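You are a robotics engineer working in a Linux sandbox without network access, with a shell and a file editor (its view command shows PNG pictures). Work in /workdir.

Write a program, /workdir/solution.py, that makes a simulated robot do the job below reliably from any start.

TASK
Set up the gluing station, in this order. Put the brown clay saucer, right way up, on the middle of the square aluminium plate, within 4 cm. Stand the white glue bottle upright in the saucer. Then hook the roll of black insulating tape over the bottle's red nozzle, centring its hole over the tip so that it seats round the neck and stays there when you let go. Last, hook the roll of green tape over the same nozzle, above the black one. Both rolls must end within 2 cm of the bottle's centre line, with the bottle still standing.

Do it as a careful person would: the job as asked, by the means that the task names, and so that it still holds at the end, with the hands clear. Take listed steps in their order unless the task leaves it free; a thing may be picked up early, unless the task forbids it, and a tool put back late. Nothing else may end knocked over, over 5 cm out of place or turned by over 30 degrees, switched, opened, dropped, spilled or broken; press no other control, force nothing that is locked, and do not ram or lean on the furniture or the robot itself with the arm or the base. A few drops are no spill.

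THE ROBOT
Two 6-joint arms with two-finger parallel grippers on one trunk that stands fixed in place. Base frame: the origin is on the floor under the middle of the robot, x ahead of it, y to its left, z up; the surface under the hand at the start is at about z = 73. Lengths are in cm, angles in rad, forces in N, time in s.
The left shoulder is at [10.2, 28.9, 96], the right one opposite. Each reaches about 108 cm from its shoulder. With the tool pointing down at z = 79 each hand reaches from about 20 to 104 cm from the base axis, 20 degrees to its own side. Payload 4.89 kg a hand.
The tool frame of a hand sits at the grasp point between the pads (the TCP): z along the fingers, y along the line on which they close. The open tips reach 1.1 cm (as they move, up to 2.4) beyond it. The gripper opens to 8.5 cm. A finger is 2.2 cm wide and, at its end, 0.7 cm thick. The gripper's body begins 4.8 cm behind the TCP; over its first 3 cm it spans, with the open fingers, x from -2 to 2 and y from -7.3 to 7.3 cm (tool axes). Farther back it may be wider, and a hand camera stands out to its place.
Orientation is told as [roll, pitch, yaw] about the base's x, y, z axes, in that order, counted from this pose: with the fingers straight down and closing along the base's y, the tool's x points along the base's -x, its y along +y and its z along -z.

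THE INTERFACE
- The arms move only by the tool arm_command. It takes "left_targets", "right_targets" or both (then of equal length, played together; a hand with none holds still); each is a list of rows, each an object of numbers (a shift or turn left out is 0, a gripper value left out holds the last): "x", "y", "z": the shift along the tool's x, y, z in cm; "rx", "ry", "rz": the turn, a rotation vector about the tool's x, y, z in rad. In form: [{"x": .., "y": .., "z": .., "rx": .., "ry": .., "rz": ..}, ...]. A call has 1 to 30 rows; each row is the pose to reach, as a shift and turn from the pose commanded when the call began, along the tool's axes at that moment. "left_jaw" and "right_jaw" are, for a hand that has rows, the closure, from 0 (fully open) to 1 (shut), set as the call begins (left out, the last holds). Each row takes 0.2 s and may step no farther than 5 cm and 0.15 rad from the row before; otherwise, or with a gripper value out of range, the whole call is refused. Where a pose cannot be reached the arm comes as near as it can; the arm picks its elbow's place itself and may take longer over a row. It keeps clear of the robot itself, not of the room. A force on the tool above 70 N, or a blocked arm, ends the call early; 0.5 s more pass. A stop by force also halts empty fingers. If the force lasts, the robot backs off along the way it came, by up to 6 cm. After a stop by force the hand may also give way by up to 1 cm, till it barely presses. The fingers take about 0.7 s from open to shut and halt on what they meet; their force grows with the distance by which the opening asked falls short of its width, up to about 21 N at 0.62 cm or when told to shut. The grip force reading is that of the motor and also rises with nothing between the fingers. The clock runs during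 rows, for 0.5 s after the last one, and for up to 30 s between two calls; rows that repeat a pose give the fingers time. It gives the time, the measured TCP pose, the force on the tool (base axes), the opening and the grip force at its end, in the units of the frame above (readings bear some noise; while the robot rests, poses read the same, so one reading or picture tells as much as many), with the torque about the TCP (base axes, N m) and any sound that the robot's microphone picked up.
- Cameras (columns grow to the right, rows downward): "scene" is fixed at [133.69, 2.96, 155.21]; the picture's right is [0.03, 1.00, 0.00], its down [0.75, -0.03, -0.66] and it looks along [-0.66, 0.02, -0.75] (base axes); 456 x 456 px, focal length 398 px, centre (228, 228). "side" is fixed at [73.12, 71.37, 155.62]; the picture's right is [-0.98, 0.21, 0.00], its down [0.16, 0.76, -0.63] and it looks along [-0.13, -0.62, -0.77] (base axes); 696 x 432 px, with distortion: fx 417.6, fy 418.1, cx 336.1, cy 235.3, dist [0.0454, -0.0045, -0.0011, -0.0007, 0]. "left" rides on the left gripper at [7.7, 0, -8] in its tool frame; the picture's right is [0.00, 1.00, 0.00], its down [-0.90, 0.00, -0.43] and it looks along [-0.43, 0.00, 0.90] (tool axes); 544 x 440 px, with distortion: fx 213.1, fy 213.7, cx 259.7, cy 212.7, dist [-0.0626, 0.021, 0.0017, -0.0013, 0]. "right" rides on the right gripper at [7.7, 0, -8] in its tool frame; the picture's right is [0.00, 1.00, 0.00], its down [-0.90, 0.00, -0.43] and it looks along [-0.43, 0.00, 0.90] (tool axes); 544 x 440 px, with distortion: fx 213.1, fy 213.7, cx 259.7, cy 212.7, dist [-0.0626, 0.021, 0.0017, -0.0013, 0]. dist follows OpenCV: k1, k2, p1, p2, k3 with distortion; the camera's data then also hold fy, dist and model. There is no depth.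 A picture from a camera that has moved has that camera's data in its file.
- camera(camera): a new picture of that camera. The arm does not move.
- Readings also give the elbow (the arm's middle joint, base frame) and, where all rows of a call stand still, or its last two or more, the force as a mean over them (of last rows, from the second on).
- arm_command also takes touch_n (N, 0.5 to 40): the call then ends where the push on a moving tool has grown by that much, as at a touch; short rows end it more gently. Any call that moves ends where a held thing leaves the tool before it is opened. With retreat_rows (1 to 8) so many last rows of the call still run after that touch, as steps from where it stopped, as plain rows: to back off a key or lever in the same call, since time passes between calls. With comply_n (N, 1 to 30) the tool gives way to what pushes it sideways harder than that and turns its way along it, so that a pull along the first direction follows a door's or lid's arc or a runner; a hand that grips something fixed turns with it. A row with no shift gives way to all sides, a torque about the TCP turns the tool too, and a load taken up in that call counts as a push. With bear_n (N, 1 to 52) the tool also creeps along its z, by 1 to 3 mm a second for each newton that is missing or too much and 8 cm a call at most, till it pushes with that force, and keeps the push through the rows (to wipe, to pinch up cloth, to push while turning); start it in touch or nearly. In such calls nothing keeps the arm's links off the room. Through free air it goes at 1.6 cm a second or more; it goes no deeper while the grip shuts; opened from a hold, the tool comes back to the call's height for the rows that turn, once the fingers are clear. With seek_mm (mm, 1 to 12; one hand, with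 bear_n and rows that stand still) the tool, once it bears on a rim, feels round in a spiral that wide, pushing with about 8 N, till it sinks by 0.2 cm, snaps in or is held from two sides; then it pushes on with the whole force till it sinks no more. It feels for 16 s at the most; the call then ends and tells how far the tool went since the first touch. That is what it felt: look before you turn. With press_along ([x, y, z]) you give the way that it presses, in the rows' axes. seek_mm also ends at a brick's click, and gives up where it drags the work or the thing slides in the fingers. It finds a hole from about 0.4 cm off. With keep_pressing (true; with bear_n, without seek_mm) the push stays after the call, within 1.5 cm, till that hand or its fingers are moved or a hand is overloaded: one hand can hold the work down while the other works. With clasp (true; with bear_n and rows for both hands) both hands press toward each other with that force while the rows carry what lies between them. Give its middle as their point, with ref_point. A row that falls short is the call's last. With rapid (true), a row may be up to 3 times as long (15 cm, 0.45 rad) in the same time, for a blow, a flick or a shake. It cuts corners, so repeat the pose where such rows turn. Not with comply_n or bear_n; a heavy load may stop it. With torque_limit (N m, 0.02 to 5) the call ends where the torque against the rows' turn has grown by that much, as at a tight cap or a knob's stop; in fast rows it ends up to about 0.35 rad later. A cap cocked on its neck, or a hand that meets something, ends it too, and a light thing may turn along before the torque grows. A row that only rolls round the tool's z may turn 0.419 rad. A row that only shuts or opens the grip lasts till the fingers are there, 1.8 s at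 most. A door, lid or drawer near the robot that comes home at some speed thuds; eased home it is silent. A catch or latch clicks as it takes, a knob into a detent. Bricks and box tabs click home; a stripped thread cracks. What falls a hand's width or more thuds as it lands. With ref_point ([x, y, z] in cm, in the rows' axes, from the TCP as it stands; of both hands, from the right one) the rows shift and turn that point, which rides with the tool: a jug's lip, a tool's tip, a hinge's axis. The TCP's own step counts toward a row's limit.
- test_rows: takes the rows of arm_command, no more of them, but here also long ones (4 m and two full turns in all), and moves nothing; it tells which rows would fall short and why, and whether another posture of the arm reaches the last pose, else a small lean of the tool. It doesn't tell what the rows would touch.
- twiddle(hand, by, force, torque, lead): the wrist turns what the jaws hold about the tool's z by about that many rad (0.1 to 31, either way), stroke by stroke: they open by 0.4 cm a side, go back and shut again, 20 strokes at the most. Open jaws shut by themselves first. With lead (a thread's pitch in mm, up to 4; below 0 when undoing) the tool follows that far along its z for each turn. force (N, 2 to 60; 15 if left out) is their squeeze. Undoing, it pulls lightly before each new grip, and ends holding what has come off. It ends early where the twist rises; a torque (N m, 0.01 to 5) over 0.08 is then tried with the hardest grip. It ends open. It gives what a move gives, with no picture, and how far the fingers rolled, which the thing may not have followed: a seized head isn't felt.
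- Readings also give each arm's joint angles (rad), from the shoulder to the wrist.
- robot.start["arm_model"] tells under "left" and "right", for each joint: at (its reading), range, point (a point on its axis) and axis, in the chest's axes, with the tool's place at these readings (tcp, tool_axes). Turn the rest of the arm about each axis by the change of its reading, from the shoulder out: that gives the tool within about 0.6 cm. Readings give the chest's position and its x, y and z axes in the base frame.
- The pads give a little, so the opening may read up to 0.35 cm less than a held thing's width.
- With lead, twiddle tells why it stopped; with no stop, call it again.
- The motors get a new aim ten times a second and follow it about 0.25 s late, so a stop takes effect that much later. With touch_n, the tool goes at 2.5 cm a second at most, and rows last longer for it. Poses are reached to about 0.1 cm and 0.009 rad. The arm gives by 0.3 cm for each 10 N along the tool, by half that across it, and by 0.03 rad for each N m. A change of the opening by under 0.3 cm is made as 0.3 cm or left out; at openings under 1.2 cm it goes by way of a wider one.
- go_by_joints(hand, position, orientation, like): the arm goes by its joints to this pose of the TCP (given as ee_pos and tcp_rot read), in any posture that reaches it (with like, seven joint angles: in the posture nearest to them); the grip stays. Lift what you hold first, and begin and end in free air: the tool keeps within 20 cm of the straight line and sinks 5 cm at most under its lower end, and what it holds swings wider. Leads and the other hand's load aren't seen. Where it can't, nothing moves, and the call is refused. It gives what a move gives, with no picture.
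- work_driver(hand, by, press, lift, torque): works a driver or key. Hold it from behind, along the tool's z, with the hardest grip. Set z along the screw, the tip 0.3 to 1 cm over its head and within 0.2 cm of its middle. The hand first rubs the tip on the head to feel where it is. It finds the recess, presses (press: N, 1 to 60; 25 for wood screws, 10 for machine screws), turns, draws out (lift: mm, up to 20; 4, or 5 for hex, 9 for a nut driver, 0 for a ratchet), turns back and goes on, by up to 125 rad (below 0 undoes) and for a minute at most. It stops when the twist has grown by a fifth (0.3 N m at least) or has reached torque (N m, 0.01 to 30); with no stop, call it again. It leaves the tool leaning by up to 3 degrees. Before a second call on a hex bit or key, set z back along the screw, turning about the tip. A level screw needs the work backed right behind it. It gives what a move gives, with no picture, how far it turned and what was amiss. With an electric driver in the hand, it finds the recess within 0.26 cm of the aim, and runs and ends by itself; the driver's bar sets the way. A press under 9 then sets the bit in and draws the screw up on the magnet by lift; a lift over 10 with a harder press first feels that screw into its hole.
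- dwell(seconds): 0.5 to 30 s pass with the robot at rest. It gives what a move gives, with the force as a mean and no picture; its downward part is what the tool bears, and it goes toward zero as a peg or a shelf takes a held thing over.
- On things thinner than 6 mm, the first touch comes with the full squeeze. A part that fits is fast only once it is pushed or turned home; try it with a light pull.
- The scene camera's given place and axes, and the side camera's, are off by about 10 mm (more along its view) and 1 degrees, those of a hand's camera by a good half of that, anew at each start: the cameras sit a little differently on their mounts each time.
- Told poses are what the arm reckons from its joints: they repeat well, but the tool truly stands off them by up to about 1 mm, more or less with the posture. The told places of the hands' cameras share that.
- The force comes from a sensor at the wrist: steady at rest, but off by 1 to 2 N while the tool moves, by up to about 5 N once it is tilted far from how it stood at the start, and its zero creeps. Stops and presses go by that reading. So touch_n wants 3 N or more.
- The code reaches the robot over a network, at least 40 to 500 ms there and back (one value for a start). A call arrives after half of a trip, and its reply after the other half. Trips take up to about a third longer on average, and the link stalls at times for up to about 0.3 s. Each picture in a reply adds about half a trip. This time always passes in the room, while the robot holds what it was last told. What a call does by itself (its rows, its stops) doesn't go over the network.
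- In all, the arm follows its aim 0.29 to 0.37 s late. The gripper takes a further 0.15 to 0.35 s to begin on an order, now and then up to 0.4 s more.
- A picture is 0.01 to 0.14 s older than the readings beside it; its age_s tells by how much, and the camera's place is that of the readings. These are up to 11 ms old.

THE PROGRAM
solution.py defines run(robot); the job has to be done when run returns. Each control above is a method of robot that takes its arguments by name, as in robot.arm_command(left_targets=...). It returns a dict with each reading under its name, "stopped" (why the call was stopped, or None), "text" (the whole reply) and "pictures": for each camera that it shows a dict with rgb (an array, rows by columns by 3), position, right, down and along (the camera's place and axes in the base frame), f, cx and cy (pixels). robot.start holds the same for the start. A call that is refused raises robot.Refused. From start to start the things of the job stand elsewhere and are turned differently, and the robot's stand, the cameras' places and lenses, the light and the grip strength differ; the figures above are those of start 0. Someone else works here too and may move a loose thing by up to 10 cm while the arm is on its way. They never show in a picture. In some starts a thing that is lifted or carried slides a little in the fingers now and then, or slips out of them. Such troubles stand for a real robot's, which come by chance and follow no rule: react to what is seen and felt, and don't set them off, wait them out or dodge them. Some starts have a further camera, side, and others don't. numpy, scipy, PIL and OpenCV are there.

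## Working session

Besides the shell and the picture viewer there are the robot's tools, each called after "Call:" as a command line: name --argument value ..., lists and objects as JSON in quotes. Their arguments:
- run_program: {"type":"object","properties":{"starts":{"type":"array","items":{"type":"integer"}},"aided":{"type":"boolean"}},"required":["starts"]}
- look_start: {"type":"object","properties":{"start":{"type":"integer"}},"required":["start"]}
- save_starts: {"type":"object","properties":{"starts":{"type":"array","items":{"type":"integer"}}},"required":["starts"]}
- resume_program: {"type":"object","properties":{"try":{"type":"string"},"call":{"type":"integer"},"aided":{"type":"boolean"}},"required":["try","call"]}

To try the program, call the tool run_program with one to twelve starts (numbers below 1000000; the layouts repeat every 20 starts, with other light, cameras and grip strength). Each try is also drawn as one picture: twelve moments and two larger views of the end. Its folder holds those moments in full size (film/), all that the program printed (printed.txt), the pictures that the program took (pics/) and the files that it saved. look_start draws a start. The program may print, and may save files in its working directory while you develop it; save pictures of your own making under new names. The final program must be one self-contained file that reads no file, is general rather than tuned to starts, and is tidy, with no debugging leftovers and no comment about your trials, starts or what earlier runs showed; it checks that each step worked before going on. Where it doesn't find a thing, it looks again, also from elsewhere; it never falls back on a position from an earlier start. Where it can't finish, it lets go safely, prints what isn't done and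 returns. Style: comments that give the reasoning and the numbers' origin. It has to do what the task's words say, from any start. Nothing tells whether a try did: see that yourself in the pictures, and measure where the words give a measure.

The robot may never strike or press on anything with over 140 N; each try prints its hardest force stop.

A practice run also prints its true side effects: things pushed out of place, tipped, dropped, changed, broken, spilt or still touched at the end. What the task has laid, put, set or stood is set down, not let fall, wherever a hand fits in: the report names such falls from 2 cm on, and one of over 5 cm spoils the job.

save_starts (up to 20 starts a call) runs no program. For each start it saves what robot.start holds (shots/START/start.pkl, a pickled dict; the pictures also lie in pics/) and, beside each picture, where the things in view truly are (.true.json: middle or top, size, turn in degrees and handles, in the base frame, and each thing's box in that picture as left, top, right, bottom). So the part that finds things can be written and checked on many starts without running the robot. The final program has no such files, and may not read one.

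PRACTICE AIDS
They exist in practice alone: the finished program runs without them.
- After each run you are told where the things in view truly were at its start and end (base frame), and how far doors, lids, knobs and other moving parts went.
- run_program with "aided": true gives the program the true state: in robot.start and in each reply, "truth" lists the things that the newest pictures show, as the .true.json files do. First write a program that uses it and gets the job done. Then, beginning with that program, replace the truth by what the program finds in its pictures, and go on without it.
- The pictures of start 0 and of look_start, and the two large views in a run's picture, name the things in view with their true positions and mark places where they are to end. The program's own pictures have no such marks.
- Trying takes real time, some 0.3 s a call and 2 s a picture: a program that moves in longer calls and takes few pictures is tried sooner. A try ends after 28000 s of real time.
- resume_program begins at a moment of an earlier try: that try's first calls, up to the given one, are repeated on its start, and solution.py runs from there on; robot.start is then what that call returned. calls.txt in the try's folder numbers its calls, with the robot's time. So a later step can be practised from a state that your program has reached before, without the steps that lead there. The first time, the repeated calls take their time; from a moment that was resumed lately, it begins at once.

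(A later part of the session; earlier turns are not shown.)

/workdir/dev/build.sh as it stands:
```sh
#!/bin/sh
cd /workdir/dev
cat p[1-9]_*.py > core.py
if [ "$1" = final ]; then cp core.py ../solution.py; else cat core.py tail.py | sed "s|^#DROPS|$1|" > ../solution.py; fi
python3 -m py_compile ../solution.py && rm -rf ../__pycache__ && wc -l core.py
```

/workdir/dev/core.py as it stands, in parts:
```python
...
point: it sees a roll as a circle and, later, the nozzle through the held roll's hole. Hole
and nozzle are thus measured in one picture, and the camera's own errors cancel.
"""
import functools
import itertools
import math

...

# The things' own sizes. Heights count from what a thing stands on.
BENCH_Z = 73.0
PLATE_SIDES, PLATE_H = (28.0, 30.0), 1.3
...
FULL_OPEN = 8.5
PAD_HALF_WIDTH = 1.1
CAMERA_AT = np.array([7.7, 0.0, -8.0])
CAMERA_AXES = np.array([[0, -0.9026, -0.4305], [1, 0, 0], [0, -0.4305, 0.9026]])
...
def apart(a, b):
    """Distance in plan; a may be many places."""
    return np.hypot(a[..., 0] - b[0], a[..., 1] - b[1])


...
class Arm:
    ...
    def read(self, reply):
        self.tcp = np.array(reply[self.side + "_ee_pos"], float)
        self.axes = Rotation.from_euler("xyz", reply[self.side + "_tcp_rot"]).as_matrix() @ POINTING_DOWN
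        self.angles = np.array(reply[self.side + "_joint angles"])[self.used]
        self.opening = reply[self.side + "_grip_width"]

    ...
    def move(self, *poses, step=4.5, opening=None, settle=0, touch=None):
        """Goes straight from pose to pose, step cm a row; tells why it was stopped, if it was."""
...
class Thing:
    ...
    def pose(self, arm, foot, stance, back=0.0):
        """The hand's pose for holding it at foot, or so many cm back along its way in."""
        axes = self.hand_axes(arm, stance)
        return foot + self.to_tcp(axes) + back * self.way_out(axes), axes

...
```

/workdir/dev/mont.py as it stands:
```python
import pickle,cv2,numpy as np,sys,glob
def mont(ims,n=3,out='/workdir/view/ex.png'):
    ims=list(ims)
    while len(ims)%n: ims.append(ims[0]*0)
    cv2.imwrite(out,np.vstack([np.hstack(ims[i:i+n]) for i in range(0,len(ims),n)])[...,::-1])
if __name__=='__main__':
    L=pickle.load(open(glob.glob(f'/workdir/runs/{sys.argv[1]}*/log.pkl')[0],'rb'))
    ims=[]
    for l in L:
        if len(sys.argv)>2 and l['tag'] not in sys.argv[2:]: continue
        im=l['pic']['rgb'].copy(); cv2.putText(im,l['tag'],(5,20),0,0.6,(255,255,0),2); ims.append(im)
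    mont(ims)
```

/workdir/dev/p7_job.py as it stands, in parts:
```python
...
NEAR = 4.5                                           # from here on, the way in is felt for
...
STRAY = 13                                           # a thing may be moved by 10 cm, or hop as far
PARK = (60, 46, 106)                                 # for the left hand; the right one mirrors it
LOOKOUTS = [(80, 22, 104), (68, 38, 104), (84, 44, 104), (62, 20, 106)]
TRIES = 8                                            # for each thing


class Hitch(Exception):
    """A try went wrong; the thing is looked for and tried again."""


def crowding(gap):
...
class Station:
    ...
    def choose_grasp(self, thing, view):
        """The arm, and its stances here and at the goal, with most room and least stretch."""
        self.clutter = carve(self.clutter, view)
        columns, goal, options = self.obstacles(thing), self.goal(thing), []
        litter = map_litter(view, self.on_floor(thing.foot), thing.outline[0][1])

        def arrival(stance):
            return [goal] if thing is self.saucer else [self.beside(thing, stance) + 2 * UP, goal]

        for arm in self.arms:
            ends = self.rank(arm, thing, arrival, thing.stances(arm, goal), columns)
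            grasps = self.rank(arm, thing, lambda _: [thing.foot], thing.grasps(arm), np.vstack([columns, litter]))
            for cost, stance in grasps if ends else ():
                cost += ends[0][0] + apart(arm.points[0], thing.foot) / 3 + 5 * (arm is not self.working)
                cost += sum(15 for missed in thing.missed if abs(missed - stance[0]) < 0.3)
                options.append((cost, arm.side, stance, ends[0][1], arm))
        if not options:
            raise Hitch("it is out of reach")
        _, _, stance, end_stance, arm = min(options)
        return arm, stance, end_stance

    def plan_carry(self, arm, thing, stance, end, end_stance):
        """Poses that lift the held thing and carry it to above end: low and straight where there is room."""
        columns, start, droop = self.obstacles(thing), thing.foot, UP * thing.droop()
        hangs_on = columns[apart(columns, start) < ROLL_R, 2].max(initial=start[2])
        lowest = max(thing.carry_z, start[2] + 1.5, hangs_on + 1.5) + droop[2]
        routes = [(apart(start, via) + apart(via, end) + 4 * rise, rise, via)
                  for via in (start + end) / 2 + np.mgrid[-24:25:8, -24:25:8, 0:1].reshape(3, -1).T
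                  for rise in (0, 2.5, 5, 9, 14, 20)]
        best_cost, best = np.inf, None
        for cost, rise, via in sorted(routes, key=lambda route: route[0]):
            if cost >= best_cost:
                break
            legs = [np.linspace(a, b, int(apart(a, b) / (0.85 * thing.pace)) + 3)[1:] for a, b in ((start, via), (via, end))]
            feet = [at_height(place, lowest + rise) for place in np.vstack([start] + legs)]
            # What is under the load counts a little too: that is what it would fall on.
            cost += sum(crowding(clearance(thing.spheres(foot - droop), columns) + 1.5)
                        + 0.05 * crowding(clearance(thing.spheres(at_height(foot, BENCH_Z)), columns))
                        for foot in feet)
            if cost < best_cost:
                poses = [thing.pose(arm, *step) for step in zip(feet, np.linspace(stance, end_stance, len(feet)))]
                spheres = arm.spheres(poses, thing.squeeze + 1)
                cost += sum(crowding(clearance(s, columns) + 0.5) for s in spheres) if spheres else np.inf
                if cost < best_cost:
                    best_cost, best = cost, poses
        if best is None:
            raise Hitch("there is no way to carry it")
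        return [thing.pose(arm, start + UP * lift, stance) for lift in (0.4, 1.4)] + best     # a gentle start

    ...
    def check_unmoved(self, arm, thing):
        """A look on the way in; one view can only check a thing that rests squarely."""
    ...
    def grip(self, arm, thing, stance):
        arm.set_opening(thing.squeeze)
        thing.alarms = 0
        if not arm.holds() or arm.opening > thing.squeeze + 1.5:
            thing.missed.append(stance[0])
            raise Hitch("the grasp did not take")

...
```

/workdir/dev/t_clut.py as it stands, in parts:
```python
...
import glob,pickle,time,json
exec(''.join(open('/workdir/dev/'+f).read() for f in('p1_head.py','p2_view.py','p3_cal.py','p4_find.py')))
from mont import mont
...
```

```bash
cd /workdir/dev; sed -n 291,560p p7_job.py; cat tail.py
```

```text
            if cost < best_cost:
                poses = [thing.pose(arm, *step) for step in zip(feet, np.linspace(stance, end_stance, len(feet)))]
                spheres = arm.spheres(poses, thing.squeeze + 1)
                cost += sum(crowding(clearance(s, columns) + 0.5) for s in spheres) if spheres else np.inf
                if cost < best_cost:
                    best_cost, best = cost, poses
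        if best is None:
            raise Hitch("there is no way to carry it")
        return [thing.pose(arm, start + UP * lift, stance) for lift in (0.4, 1.4)] + best     # a gentle start

    # ---- the empty hand

    def travel(self, arm, pose, opening=FULL_OPEN):
        """Takes the empty hand up, across above everything, and down to the pose; tells if it got there."""
        if not arm.spheres([pose], opening):
            return False
        if self.working is not arm:
            self.park()
            self.working = arm
        return not arm.move((at_height(arm.tcp, max(arm.tcp[2], TRAVEL_Z)), arm.axes),
                            *arm.swing(at_height(pose[0], TRAVEL_Z), pose[1]), pose, opening=opening, settle=2)

    def go_above(self, place):
        """Puts the nearer hand's camera plumb above a place; gives that arm, None if none gets there."""
        arms = sorted(self.arms, key=lambda arm: apart(arm.points[0], place) - 20 * (arm is self.working))
        for arm, inward in itertools.product(arms, (20, 10, 40)):
            if self.travel(arm, (at_height(place, TRAVEL_Z), slanted(arm.bearing(place, inward)))):
                return arm
        return None

    def check_unmoved(self, arm, thing):
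        """A look on the way in; one view can only check a thing that rests squarely."""
        before = thing.foot
        if not thing.askew and (not self.watch(arm, thing)[1] or apart(before, thing.foot) > 1.3):
            thing.alarms += 1
            raise Hitch("it is not where it was")
        if thing is self.saucer:
            thing.foot = before              # seen from the side, its thick rim misleads by 0.5 cm

    def come_in(self, arm, thing, stance):
        """Brings the open pads to either side of the thing, looking as they come."""
        near = thing.pose(arm, thing.foot, stance, NEAR)
        if not self.travel(arm, (near[0] + 6 * UP, near[1]), thing.gap):
            thing.missed.append(stance[0])
            raise Hitch("the hand does not get there")
        self.check_unmoved(arm, thing)
        arm.move(thing.pose(arm, thing.foot, stance, NEAR), step=2, settle=1, touch=10 if thing.askew else None)
        self.check_unmoved(arm, thing)
        aim = thing.foot
        pose = thing.pose(arm, aim, stance)
        arm.move(pose, step=0.7, touch=6, settle=1)
        if np.linalg.norm(arm.tcp - pose[0]) > 0.6:
            thing.missed.append(stance[0])
            raise Hitch("the fingers met something on the way in")
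        if thing is not self.saucer:
            self.check_unmoved(arm, thing)
            if apart(aim, thing.foot) > 0.3:
                arm.move(thing.pose(arm, thing.foot, stance), step=0.5)

    def grip(self, arm, thing, stance):
        arm.set_opening(thing.squeeze)
        thing.alarms = 0
        if not arm.holds() or arm.opening > thing.squeeze + 1.5:
            thing.missed.append(stance[0])
            raise Hitch("the grasp did not take")

    def let_go(self, arm, thing):
        """Opens a little first, so that a thing which stands askew settles between the pads."""
        for opening in (min(thing.gap, thing.squeeze + 2.3), thing.gap):
            if arm.asked < opening:
                arm.set_opening(opening)
        if arm.tcp[2] < TRAVEL_Z - 1:
            arm.move(arm.shifted(min(NEAR, TRAVEL_Z - arm.tcp[2]) * thing.way_out(arm.axes)), step=1.2)

    # ---- with a thing in hand

    def carry(self, arm, thing, *poses, **how):
        """Moves with the thing, and checks that it is still there."""
        stopped = arm.move(*poses, **{"step": thing.pace, **how})
        thing.foot = arm.tcp - thing.to_tcp(arm.axes)
        if not arm.holds():
            raise Hitch("it slipped out of the fingers")
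        if stopped and "touch" not in how:
            raise Hitch("the way was blocked")

    def raise_to(self, arm, thing, z, **how):
        self.carry(arm, thing, arm.shifted(UP * (z - thing.foot[2])), **how)

    def lower(self, arm, thing, z):
        """Lets the thing down by feel; its foot should meet something at z. Gives how much sooner it did."""
        for _ in range(2):
            self.raise_to(arm, thing, z - 1.5, step=0.17, touch=TOUCH)
            if thing.foot[2] < z + 1.5:
                break
            self.raise_to(arm, thing, thing.foot[2] + 0.5, step=0.5)     # it may have been a false touch
        return thing.foot[2] - z

    def set_down(self, arm, thing, z):
        """Quickly to 2 cm above z, then by feel."""
        if thing.foot[2] > z + 2:
            self.raise_to(arm, thing, z + 2, step=1.5)
        self.lower(arm, thing, z)

    def slide(self, thing, view):
        """How far the thing has slid in the fingers; nothing if the view doesn't tell."""
        foot = thing.measure(view, thing.foot)
        return np.zeros(3) if foot is None else foot - thing.foot

    def put_bottle(self, arm, stance):
        """From beside the saucer over its rim, and down onto its floor."""
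        bottle, view = self.bottle, arm.look()
        if not self.still_done(self.saucer, view):
            raise Hitch("the saucer is not where it was put")
        foot = self.goal(bottle) - self.slide(bottle, view)
        over = max(foot[2] + SAUCER_H + 1, bottle.foot[2])
        self.carry(arm, bottle, *(bottle.pose(arm, at_height(place, over), stance) for place in (bottle.foot, foot)),
                   step=1.5)
        self.set_down(arm, bottle, foot[2])

    def centre(self, arm, roll, slid):
        """Looks through the hole: the roll's slide, and the shift that puts the hole over the cap."""
        view = arm.look()
        hole, foot = roll.measure(view, roll.foot + slid), self.bottle.measure(view, self.bottle.foot)
        slid = slid if hole is None else hole - roll.foot
        if foot is None:
            return slid, None
        z = self.bottle.foot[2]
        self.bottle.foot = at_height(view.at_level(foot + UP * CAP_TOP, z + CAP_TOP), z)
        return slid, at_height(self.bottle.foot - roll.foot - slid, 0)

    def hook(self, arm, roll, stance):
        """From beside the saucer up over the tip, and down the nozzle to the seat.

        The hole has 0.2 cm of play round the cap, so it is centred twice: above the tip, and
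        again just above the cap.
        """
        seat, tip, cap = self.goal(roll), self.bottle.foot[2] + BOTTLE_H, self.bottle.foot[2] + CAP_TOP
        slid = self.slide(roll, arm.look())
        over = at_height(seat, tip + 1.8) - slid
        self.carry(arm, roll, roll.pose(arm, at_height(roll.foot, over[2]), stance), roll.pose(arm, over, stance),
                   settle=1)
        slid, shift = self.centre(arm, roll, slid)
        if shift is None:
            self.bottle.done = False
            raise Hitch("the nozzle is not under it")
        # The green roll's seat is only 0.55 cm under the cap's top, hence the first limits.
        for short in (0.45, 0.45, 1.0):
            self.carry(arm, roll, arm.shifted(shift), arm.shifted(shift + UP * (cap + 1.6 - slid[2] - roll.foot[2])),
                       step=1.2, settle=1)
            slid, shift = self.centre(arm, roll, slid)
            if shift is not None and np.linalg.norm(shift) > 0.04:
                self.carry(arm, roll, arm.shifted(shift), step=0.5)
            if self.lower(arm, roll, seat[2] - slid[2]) < short:
                return
            shift = np.zeros(3)
        raise Hitch("it does not go over the cap")

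    def stand_up(self, arm, stance):
        """Lifts the fallen bottle by its cap, held so lightly that it swings plumb between the pads."""
        bottle = self.bottle
        arm.set_opening(arm.opening - 0.15)                  # a quarter of the full force
        hanging = arm.shifted(UP * (bottle.carry_z - bottle.foot[2]))
        for _ in range(4):                                   # the robot may take the swing for a loss
            if not arm.move(hanging, step=0.8, settle=3):
                break
        bottle.axis = UP
        bottle.foot = arm.tcp - bottle.to_tcp(arm.axes)
        self.grip(arm, bottle, stance)

    def set_right(self, arm, thing, stance, spot):
        """Takes a thing that lies askew to a free, flat spot and sets it down as level as the arm can.

        A roll that is let go at up to 70 degrees still falls flat.
        """
        self.grip(arm, thing, stance)
        if thing is self.bottle and thing.tilt() > thing.level:
            self.stand_up(arm, stance)
        held = unit(thing.axis @ arm.axes * [1, 0, 1])       # the pads have squared it one way
        stances = [(50 * (1 - abs(slanted(*end)[2] @ held)) ** 0.5 + abs(end[0] - stance[0]), end)
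                   for _, end in thing.all_stances(arm, spot)]
        ends = self.rank(arm, thing, lambda _: [spot], stances, self.obstacles(thing))
        if not ends:
            raise Hitch("there is no room to set it right")
        self.carry(arm, thing, *self.plan_carry(arm, thing, stance, spot, ends[0][1]), settle=1)
        self.lower(arm, thing, spot[2])

    def bring(self, arm, thing, stance, end, end_stance):
        """Takes the thing to its goal by way of end. If the goal won't take it, it is put back."""
        start, thing.axis = thing.foot, UP
        self.grip(arm, thing, stance)
        self.carry(arm, thing, *self.plan_carry(arm, thing, stance, end, end_stance), settle=1)
        try:
            if thing is self.saucer:
                self.set_down(arm, thing, PLATE_Z)
            elif thing is self.bottle:
                self.put_bottle(arm, end_stance)
            else:
                self.hook(arm, thing, end_stance)
        except Hitch:
            if arm.holds():
                self.carry(arm, thing, *self.plan_carry(arm, thing, end_stance, start, stance), settle=1)
                self.set_down(arm, thing, start[2])
            raise

    def attempt(self, thing, view):
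        """One grasp of the thing. However it goes, the hand ends empty and clear."""
        arm, stance, end_stance = self.choose_grasp(thing, view)
        for later in self.things[self.things.index(thing):]:
            later.done = False
        beside = self.beside(thing, end_stance)
        try:
            self.come_in(arm, thing, stance)
            if thing is self.saucer:
                self.bring(arm, thing, stance, self.plate, end_stance)
            elif thing.askew:
                self.set_right(arm, thing, stance, beside)
            else:
                self.bring(arm, thing, stance, beside, end_stance)
            thing.upset = False
        except (Hitch, self.robot.Refused):
            if arm.holds():
                arm.move((at_height(arm.tcp, BENCH_Z), arm.axes), step=0.3, touch=TOUCH)
            raise
        finally:
            self.let_go(arm, thing)

    def check(self, thing, view):
        """Whether it is in place. The view also shows the saucer and the cap, which it may have shifted."""
        if not thing.askew and apart(thing.foot, self.goal(thing)) < NEAR:
            for beneath in self.things[:min(self.things.index(thing), 2)]:
                self.still_done(beneath, view)
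        thing.done = self.in_place(thing)

    def next_thing(self):
        return next((thing for thing in self.things if not thing.done), None)

    def work(self):
        """The steps in order. A step counts as done only when a look after letting go shows it so."""
        while thing := self.next_thing():
            view = self.find(thing)
            if view is None:
                raise Hitch(f"the {thing.name} is not to be found")
            self.check(thing, view)
            if thing.done:
                continue
            thing.tries += 1
            if thing.tries > TRIES:
                raise Hitch(f"the {thing.name} defeats every try")
            try:
                if thing is self.next_thing():
                    self.attempt(thing, view)
            except (Hitch, self.robot.Refused) as hitch:
                print(f"The {thing.name}: {hitch}.")
                thing.upset = True


def run(robot):
    station = Station(robot)
    try:
        station.survey()
        station.work()
        print("The gluing station is set up.")
    except (Hitch, robot.Refused) as hitch:
        print(f"Stopped, as {hitch}. Not in place:", ", ".join(t.name for t in station.things if not t.done))
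    station.park()


# ================= development wrapper =================
import sys, pickle, traceback, time as _time
import random
LOG = []
DROPS = {}
#DROPS
class Spy:
    def __init__(s, robot):
        s._r = robot; s.start = robot.start; s.Refused = robot.Refused; s.n = 0; s.truth = robot.start.get('truth'); s.t = 0; s.last = {}
    def _things(s):
        o = []
        for t in s.truth or []:
            if t['name'] in ('clay saucer', 'glue bottle', 'insulating tape'):
                key = t['name'][:3]; v = tuple(t['centre']) + (t['tilt'],)
                old = s.last.setdefault(key, [])
                if not any(np.abs(np.subtract(v, w)).max() < 0.15 for w in old[-4:]):
                    o.append(f"{key}{tuple(t['centre'])}t{t['tilt']}"); old.append(v)
        return ' '.join(o)
    def _drop(s, kw):
        """Test only: lets the load go part way through a move, to exercise the recovery."""
        f = sys._getframe(2); names = []
        while f:
            names.append(f.f_code.co_name)
            if f.f_code.co_name == 'carry': thing = f.f_locals['thing']
            f = f.f_back
        if 'carry' not in names: return None
        phase = names[names.index('carry') + 1]
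        key = (thing.name[:3], 'way' if phase == 'bring' else phase)
        if not DROPS.get(key): return None
        lo, hi, *fling = DROPS[key].pop(0)
        side = 'left' if 'left_targets' in kw else 'right'; rows = kw[side + '_targets']; jaw = kw[side + '_jaw']
        k = int(round(random.uniform(lo, hi) * len(rows)))
        V = np.array([[r[c] for c in ('x', 'y', 'z', 'rx', 'ry', 'rz')] for r in rows]); k = min(k, len(V) - 1)
        base = np.zeros(6)
        if k: s._r.arm_command(**{side + '_targets': rows[:k], side + '_jaw': jaw}); s.n += 1; base = V[k - 1]
        B = turn_by(base[3:])
        rest = [dict(zip(('x', 'y', 'z', 'rx', 'ry', 'rz'), np.r_[(v[:3] - base[:3]) @ B, turn_between(B, turn_by(v[3:]))].tolist())) for v in V[k:k + 4]]
        if fling:
            a = random.uniform(0, 6.28); w = np.array([math.cos(a), math.sin(a), 0]) * fling[0] @ ST.working.axes @ B
            s._r.arm_command(**{side + '_targets': [dict(zip(('rx', 'ry', 'rz'), (w * i / 8).tolist())) for i in range(1, 9)]}); s.n += 1
            rest = [{}] * 4
        s._r.arm_command(**{side + '_targets': rest, side + '_jaw': max(0, jaw - 0.27)}); s.n += 1
        rep = s._r.arm_command(**{side + '_targets': [{}] * 2}); rep['stopped'] = 'the held thing left the tool (forced)'
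        t = [t for t in rep.get('truth', []) if 'centre' in t and t['name'] in ('clay saucer', 'glue bottle', 'insulating tape')]
        print('FORCED', key, k, '/', len(V), rep[side + '_ee_pos'])
        return rep
    def __getattr__(s, name):
        def call(**kw):
            rep = s._drop(kw) if name == 'arm_command' else None
            if rep is None: rep = getattr(s._r, name)(**kw)
            s.n += 1
            s.truth = rep.get('truth', s.truth); s.t = rep.get('time', s.t)
            who = '<'.join(f.name for f in traceback.extract_stack()[-2:-6:-1] if f.name not in ('move', 'picture', 'look', 'run', '_run', 'put_in_place', '<listcomp>', 'carry'))
            if name == 'arm_command':
                side = 'left' if 'left_targets' in kw else 'right'
                print(f"#{s.n} t{s.t:.1f} {side[0]} {who} n{len(kw[side+'_targets'])} {rep[side+'_ee_pos']} w{rep[side+'_grip_width']} Fz{rep[side+'_force'][2]} {(rep['stopped'] or '')[:32]} {s._things()}")
            elif name == 'camera':
                LOG.append(dict(n=s.n, cam=kw['camera'], who=who, pic=rep['pictures'][kw['camera']], truth=rep.get('truth')))
                print(f"#{s.n} pic {kw['camera']} {who} {s._things()}")
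            else:
                print(f"#{s.n} t{s.t:.1f} {name} {s._things()}")
            return rep
        return call
_run = run
_init = Station.__init__
def _spy_init(self, robot):
    global ST
    _init(self, robot); ST = self
Station.__init__ = _spy_init
_watch = Station.watch
def _spy_watch(self, arm, thing):
    v = _watch(self, arm, thing); print('    watch', thing.name, thing.foot.round(2) if v[1] else None); return v
Station.watch = _spy_watch
_choose = Station.choose_grasp
def _spy_choose(self, thing, view):
    r = _choose(self, thing, view); print('    choose', r[0].side, np.degrees(r[1:]).round().ravel(), 'bearing', round(math.degrees(r[0].bearing(thing.foot, 0)))); return r
Station.choose_grasp = _spy_choose
_insp = Station.inspect
def _spy_insp(self, arm, thing):
    r = _insp(self, arm, thing); print('    inspect', thing.name, r and ((r[0] + UP * thing.middle).round(2), r[1].round(2), round(math.degrees(math.acos(r[1][2]))))); return r
Station.inspect = _spy_insp
_centre = Station.centre
def _spy_centre(self, *a):
    r = _centre(self, *a); print('    centre slid', r[0].round(2), 'shift', None if r[1] is None else r[1].round(2)); return r
Station.centre = _spy_centre
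_still = Station.still_done
def _spy_still(self, thing, view):
    r = _still(self, thing, view); print('    still' if r else 'NOT STILL', thing.name, thing.foot.round(2)); return r
Station.still_done = _spy_still
def run(robot):
    out = sys.stdout; sys.stdout = open('out.txt', 'w', buffering=1)
    try:
        _run(Spy(robot))
    except Exception:
        traceback.print_exc(file=sys.stdout); print(traceback.format_exc()[-400:], file=out)
    finally:
        state = {k: getattr(ST, k, None) for k in ('plate', 'plate_yaw', 'clutter')}
        state['mounts'] = {a.side: a.mount for a in ST.arms}
        print('state', state['plate'], state['plate_yaw'], state['mounts'])
        pickle.dump(dict(log=LOG, start={k: v for k, v in robot.start.items()}, **state), open('log.pkl', 'wb'))
        sys.stdout.close(); sys.stdout = out
        print(''.join(l for l in open('out.txt') if l[0] not in '# s'), end='')
```

```bash
cd /workdir/dev; ./build.sh final; awk 'length>120{print FILENAME": "FNR": "length}' p[1-9]_*.py; python3 -m pyflakes core.py 2>&1 | head; python3 - <<'E'
import ast,re,collections
src=open('core.py').read()
t=ast.parse(src)
names=collections.Counter(re.findall(r'[A-Za-z_][A-Za-z_0-9]*',re.sub(r'#.*','',src)))
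defs=set()
for n in ast.walk(t):
    if isinstance(n,(ast.FunctionDef,ast.ClassDef)): defs.add(n.name)
    if isinstance(n,ast.Name) and isinstance(n.ctx,ast.Store): defs.add(n.id)
    if isinstance(n,ast.Attribute) and isinstance(n.ctx,ast.Store): defs.add(n.attr)
    if isinstance(n,ast.arg): defs.add(n.arg)
print([d for d in defs if names[d]<2])
E
grep -n -i "choose\|pic .*look_over\|The " ../runs/015_start64/out.txt | cut -c1-170 | head -40
```

```text
1402 core.py
p7_job.py: 285: 125
python3.13: No module named pyflakes
['run', 'PAD_HALF_WIDTH']
18:    choose left [-24.  35. -23.  35.] bearing -24
42:    choose left [-29.  44. -43.  44.] bearing -9
71:    choose right [70. 44. 48. 44.] bearing 50
87:The black roll: it slipped out of the fingers.
103:    choose left [-42.  44. -43.  44.] bearing -22
137:    choose right [29. 44. 48. 44.] bearing 9
165:The gluing station is set up.
```

```bash
cd /workdir/dev; sed -n 62,106p ../runs/015_start64/out.txt | cut -c1-190; cat t_plan.py | head -60
```

```text
#51 t115.3 l travel<go_above<look_over n5 [94.37, 5.11, 98.33] w8.48 Fz-0.4  
#52 pic left watch<_spy_watch 
    watch glue bottle [94.43  5.02 74.8 ]
    still saucer [94.43  4.93 74.3 ]
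#53 t119.7 l travel<go_above<look_over n13 [72.39, 37.27, 98.36] w8.48 Fz-0.4  
#54 pic left watch<_spy_watch 
#55 t121.9 dwell 
#56 pic left watch<_spy_watch 
    watch black roll [72.85 37.83 73.  ]
    choose right [70. 44. 48. 44.] bearing 50
#57 t125.3 l stand_at<park<travel n7 [60.01, 45.97, 105.94] w8.48 Fz-0.8  
#58 t131.4 r travel<come_in<attempt n25 [72.69, 37.38, 85.94] w8.53 Fz0.7  
#59 pic right watch<_spy_watch 
    watch black roll [72.9  37.84 73.  ]
#60 t134.1 r come_in<attempt<work n5 [72.7, 37.36, 79.95] w8.53 Fz0.0  
#61 pic right watch<_spy_watch 
    watch black roll [72.89 37.91 73.  ]
#62 t137.9 r come_in<attempt<work n8 [72.67, 37.35, 75.39] w8.53 Fz0.3  
#63 pic right watch<_spy_watch 
    watch black roll [72.89 37.93 73.  ]
#64 t141.1 r set_opening<grip<bring n5 [72.68, 37.34, 75.41] w6.19 Fz1.2  
#65 t146.3 r bring<attempt n27 [75.01, 11.29, 80.98] w5.25 Fz0.1 stopped in row 18 (right hand):  ins(72.4, 15.9, 73.9)t0
#66 t148.9 r set_opening<let_go<attempt n5 [75.02, 11.3, 80.98] w7.51 Fz0.1  
#67 t151.4 r set_opening<let_go<attempt n5 [75.02, 11.3, 80.98] w8.53 Fz0.1  
#68 t153.3 r let_go<attempt<work n4 [75.02, 11.28, 85.47] w8.53 Fz-0.3  
The black roll: it slipped out of the fingers.
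#69 t155.7 r travel<go_above<look_over n7 [75.32, 11.66, 98.28] w8.53 Fz-0.3  
#70 pic right watch<_spy_watch 
#71 t158.1 dwell 
#72 pic right watch<_spy_watch 
    watch black roll [72.47 15.66 73.  ]
#73 t161.0 r travel<inspect<_spy_insp n6 [68.56, 8.65, 98.31] w8.53 Fz0.1  
#74 pic right inspect<_spy_insp 
#75 t164.4 r travel<inspect<_spy_insp n8 [58.62, -1.42, 98.27] w8.53 Fz-0.1  
#76 pic right inspect<_spy_insp 
#77 t168.6 r travel<inspect<_spy_insp n12 [80.3, -4.89, 98.29] w8.53 Fz0.1  
#78 pic right inspect<_spy_insp 
    inspect black roll (array([72.55, 15.75, 73.62]), array([-0.04, -0.1 ,  0.99]), 6)
#79 t179.3 r travel<go_above<look_over n11 [72.46, 15.63, 98.33] w8.53 Fz0.4  
#80 pic right watch<_spy_watch 
    watch black roll [72.49 15.62 73.  ]
    choose left [-42.  44. -43.  44.] bearing -22
#81 t185.0 r stand_at<park<travel n18 [60.31, -46.07, 106.18] w8.53 Fz-0.1  
#82 t188.8 l travel<come_in<attempt n14 [72.02, 15.94, 85.89] w8.48 Fz-0.2  
#83 pic left watch<_spy_watch 
import sys,glob,pickle,time
exec(open('/workdir/dev/core.py').read())
from mont import mont
np.set_printoptions(precision=1,suppress=True,linewidth=200)
ims=[]
for d in sorted(sum((glob.glob(f'/workdir/runs/{a}*') for a in sys.argv[1:]),[])):
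    D=pickle.load(open(d+'/log.pkl','rb'))
    class R: start=D['start']
    S=Station(R); S.plate,S.plate_yaw,S.clutter=D['plate'],D['plate_yaw'],D['clutter']
    T=D['start']['truth']+[t for l in D['log'][:6] for t in l['truth']]
    def get(n,f=lambda t:True): return next(at_height(t['centre'],73) for t in T if t['name']==n and f(t))
    S.saucer.foot=get('clay saucer'); S.bottle.foot=get('glue bottle')
    rolls=np.unique(np.array([t['centre'] for t in T if t['name']=='insulating tape']),axis=0)
    v=View(D['start']['pictures']['scene']); rolls=sorted(rolls,key=lambda c:np.nan_to_num(green(v.colours(c+SPOKES[None]*2.6))).mean())
    S.rolls[0].foot,S.rolls[1].foot=at_height(rolls[0],73),at_height(rolls[-1],73)
    for a in S.arms:
        for az in (-50,-100): a.angles=a.solve(a.tcp,slanted(a.sign*math.radians(az),0),a.angles)
        p=np.array(PARK)*[1,a.sign,1.]; a.angles=a.solve(p,slanted(a.bearing(p)),a.angles)
    map_litter=lambda *a: np.zeros((0,4))
    o=[]
    im=(np.clip(np.nan_to_num(plan_view(v,73)),0,1)*230).astype(np.uint8).copy()
    for c in S.clutter:
        i,j=cell_of(c); cv2.circle(im,(int(j),int(i)),1,tuple(int(x) for x in cv2.applyColorMap(np.uint8([[(c[2]-73)*12]]),cv2.COLORMAP_JET)[0,0,::-1]),-1)
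    for th in S.things:
        t0=time.time(); arm,st,en=S.choose_grasp(th,min((View(l['pic'],D['mounts'][l['cam']]) for l in D['log'] if l['cam'] in ('left','right') and l['pic']['position'][2]>107),key=lambda v:apart(v.tcp,th.foot))); S.working=arm
        end=S.plate if th is S.saucer else S.beside(th,en) if hasattr(S,'beside') else at_height(S.goal(th),PLATE_Z)-BESIDE*heading(en[0])
        way=S.plan_carry(arm,th,st,end,en)[2:]; P=np.array([p for p,_ in way])
        z=(way[0][0]-th.to_tcp(way[0][1]))[2]
        sp=arm.spheres(way,th.squeeze+1); cols=S.obstacles(th)
        o.append(f"{arm.side[0]} z{z-73:.0f} L{np.linalg.norm(np.diff(P,axis=0),axis=1).sum():.0f} c{min(clearance(s,cols) for s in sp):.1f}/{min(clearance(th.spheres(p-th.to_tcp(a)),cols) for p,a in way):.1f} {time.time()-t0:.0f}s")
        if th in S.rolls:
            for p,a in way:
                i,j=cell_of(p); k,l=cell_of(p-8*a[:,2]); cv2.line(im,(int(j),int(i)),(int(l),int(k)),(255,0,255) if th is S.rolls[0] else (0,140,0),1)
        th.foot=S.goal(th)
    ims.append(im[40:300,40:540])
    print(d[-2:],' | '.join(o[2:]))
mont(ims[:9],3)
```

```bash
cd /workdir/dev; cat ed.py; python3 - <<'E'
def sub(f,a,b):
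    s=open(f).read(); assert s.count(a)==1,(f,a,s.count(a)); open(f,'w').write(s.replace(a,b))
sub('p1_head.py',"PAD_HALF_WIDTH = 1.1\n","")
sub('p1_head.py',"# The things' own sizes. Heights count from what a thing stands on.\n",
 "# The bench's height is the given one; the sizes are measured on the things themselves.\n# Their heights count from what they stand on.\n")
sub('p1_head.py',"""and nozzle are thus measured in one picture, and the camera's own errors cancel.
""","""and nozzle are thus measured in one picture, and the camera's own errors cancel.

Each thing goes through one loop: look at it from above; if it is in place, go on to the next;
if not, grasp it and bring it. So a thing that was moved, or has slipped, is simply found again.
""")
sub('p7_job.py',"""            legs = [np.linspace(a, b, int(apart(a, b) / (0.85 * thing.pace)) + 3)[1:] for a, b in ((start, via), (via, end))]
""","""            legs = [np.linspace(a, b, int(apart(a, b) / (0.85 * thing.pace)) + 3)[1:]
                    for a, b in ((start, via), (via, end))]
""")
sub('p7_job.py',"""        routes = [(apart(start, via)""","""        # Two straight legs by way of a point near the middle; 1 cm of height costs as 4 of detour.
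        routes = [(apart(start, via)""")
sub('p7_job.py',"""PARK = (60, 46, 106)                                 # for the left hand; the right one mirrors it
LOOKOUTS = [(80, 22, 104), (68, 38, 104), (84, 44, 104), (62, 20, 106)]
TRIES = 8                                            # for each thing
""","""TRIES = 8                                            # for each thing

# Places for the left hand, above the tallest thing; the right hand mirrors them. Parked, it is out
# of the other arm's way and hides little from the fixed cameras. The lookouts span its half of the bench.
PARK = (60, 46, 106)
LOOKOUTS = [(80, 22, 104), (68, 38, 104), (84, 44, 104), (62, 20, 106)]
""")
sub('p7_job.py',"""            for cost, stance in grasps if ends else ():
""","""            # Stretch, a change of arms and a way in that has failed before all count as detours.
            for cost, stance in grasps if ends else ():
""")
sub('p7_job.py',"""    def grip(self, arm, thing, stance):
        arm.set_opening""","""    def grip(self, arm, thing, stance):
        \"\"\"The pads must halt at the thing's width, which is about 1 cm over the opening asked.\"\"\"
        arm.set_opening""")
sub('p7_job.py',"""        self.check_unmoved(arm, thing)
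        arm.move(thing.pose(arm, thing.foot, stance, NEAR), step=2,""","""        self.check_unmoved(arm, thing)
        arm.move(thing.pose(arm, thing.foot, stance, NEAR), step=2,""")
sub('p7_job.py',"""        \"\"\"A look on the way in; one view can only check a thing that rests squarely.\"\"\"
""","""        \"\"\"A look on the way in; one view can only check a thing that rests squarely.

        A shift of up to 1.3 cm is within the open pads' play, and is followed.
        \"\"\"
""")
E
./build.sh final; awk 'length>120{print FILENAME": "FNR": "length}' core.py; grep -n -i "start\b.*#\|#.*\btrial\|#.*\brun\b\|#.*\bstart" core.py
```

```text
def sub(f,a,b):
    s=open(f).read(); assert s.count(a)==1,(f,a,s.count(a)); open(f,'w').write(s.replace(a,b))
def between(f,a,b,new):
    """replace from the start of a up to (not including) b"""
    s=open(f).read(); assert s.count(a)==1,(f,a,s.count(a)); i=s.index(a); j=s.index(b,i+1) if b else len(s)
    open(f,'w').write(s[:i]+new+s[j:])
1415 core.py
1155:        return [thing.pose(arm, start + UP * lift, stance) for lift in (0.4, 1.4)] + best     # a gentle start
```

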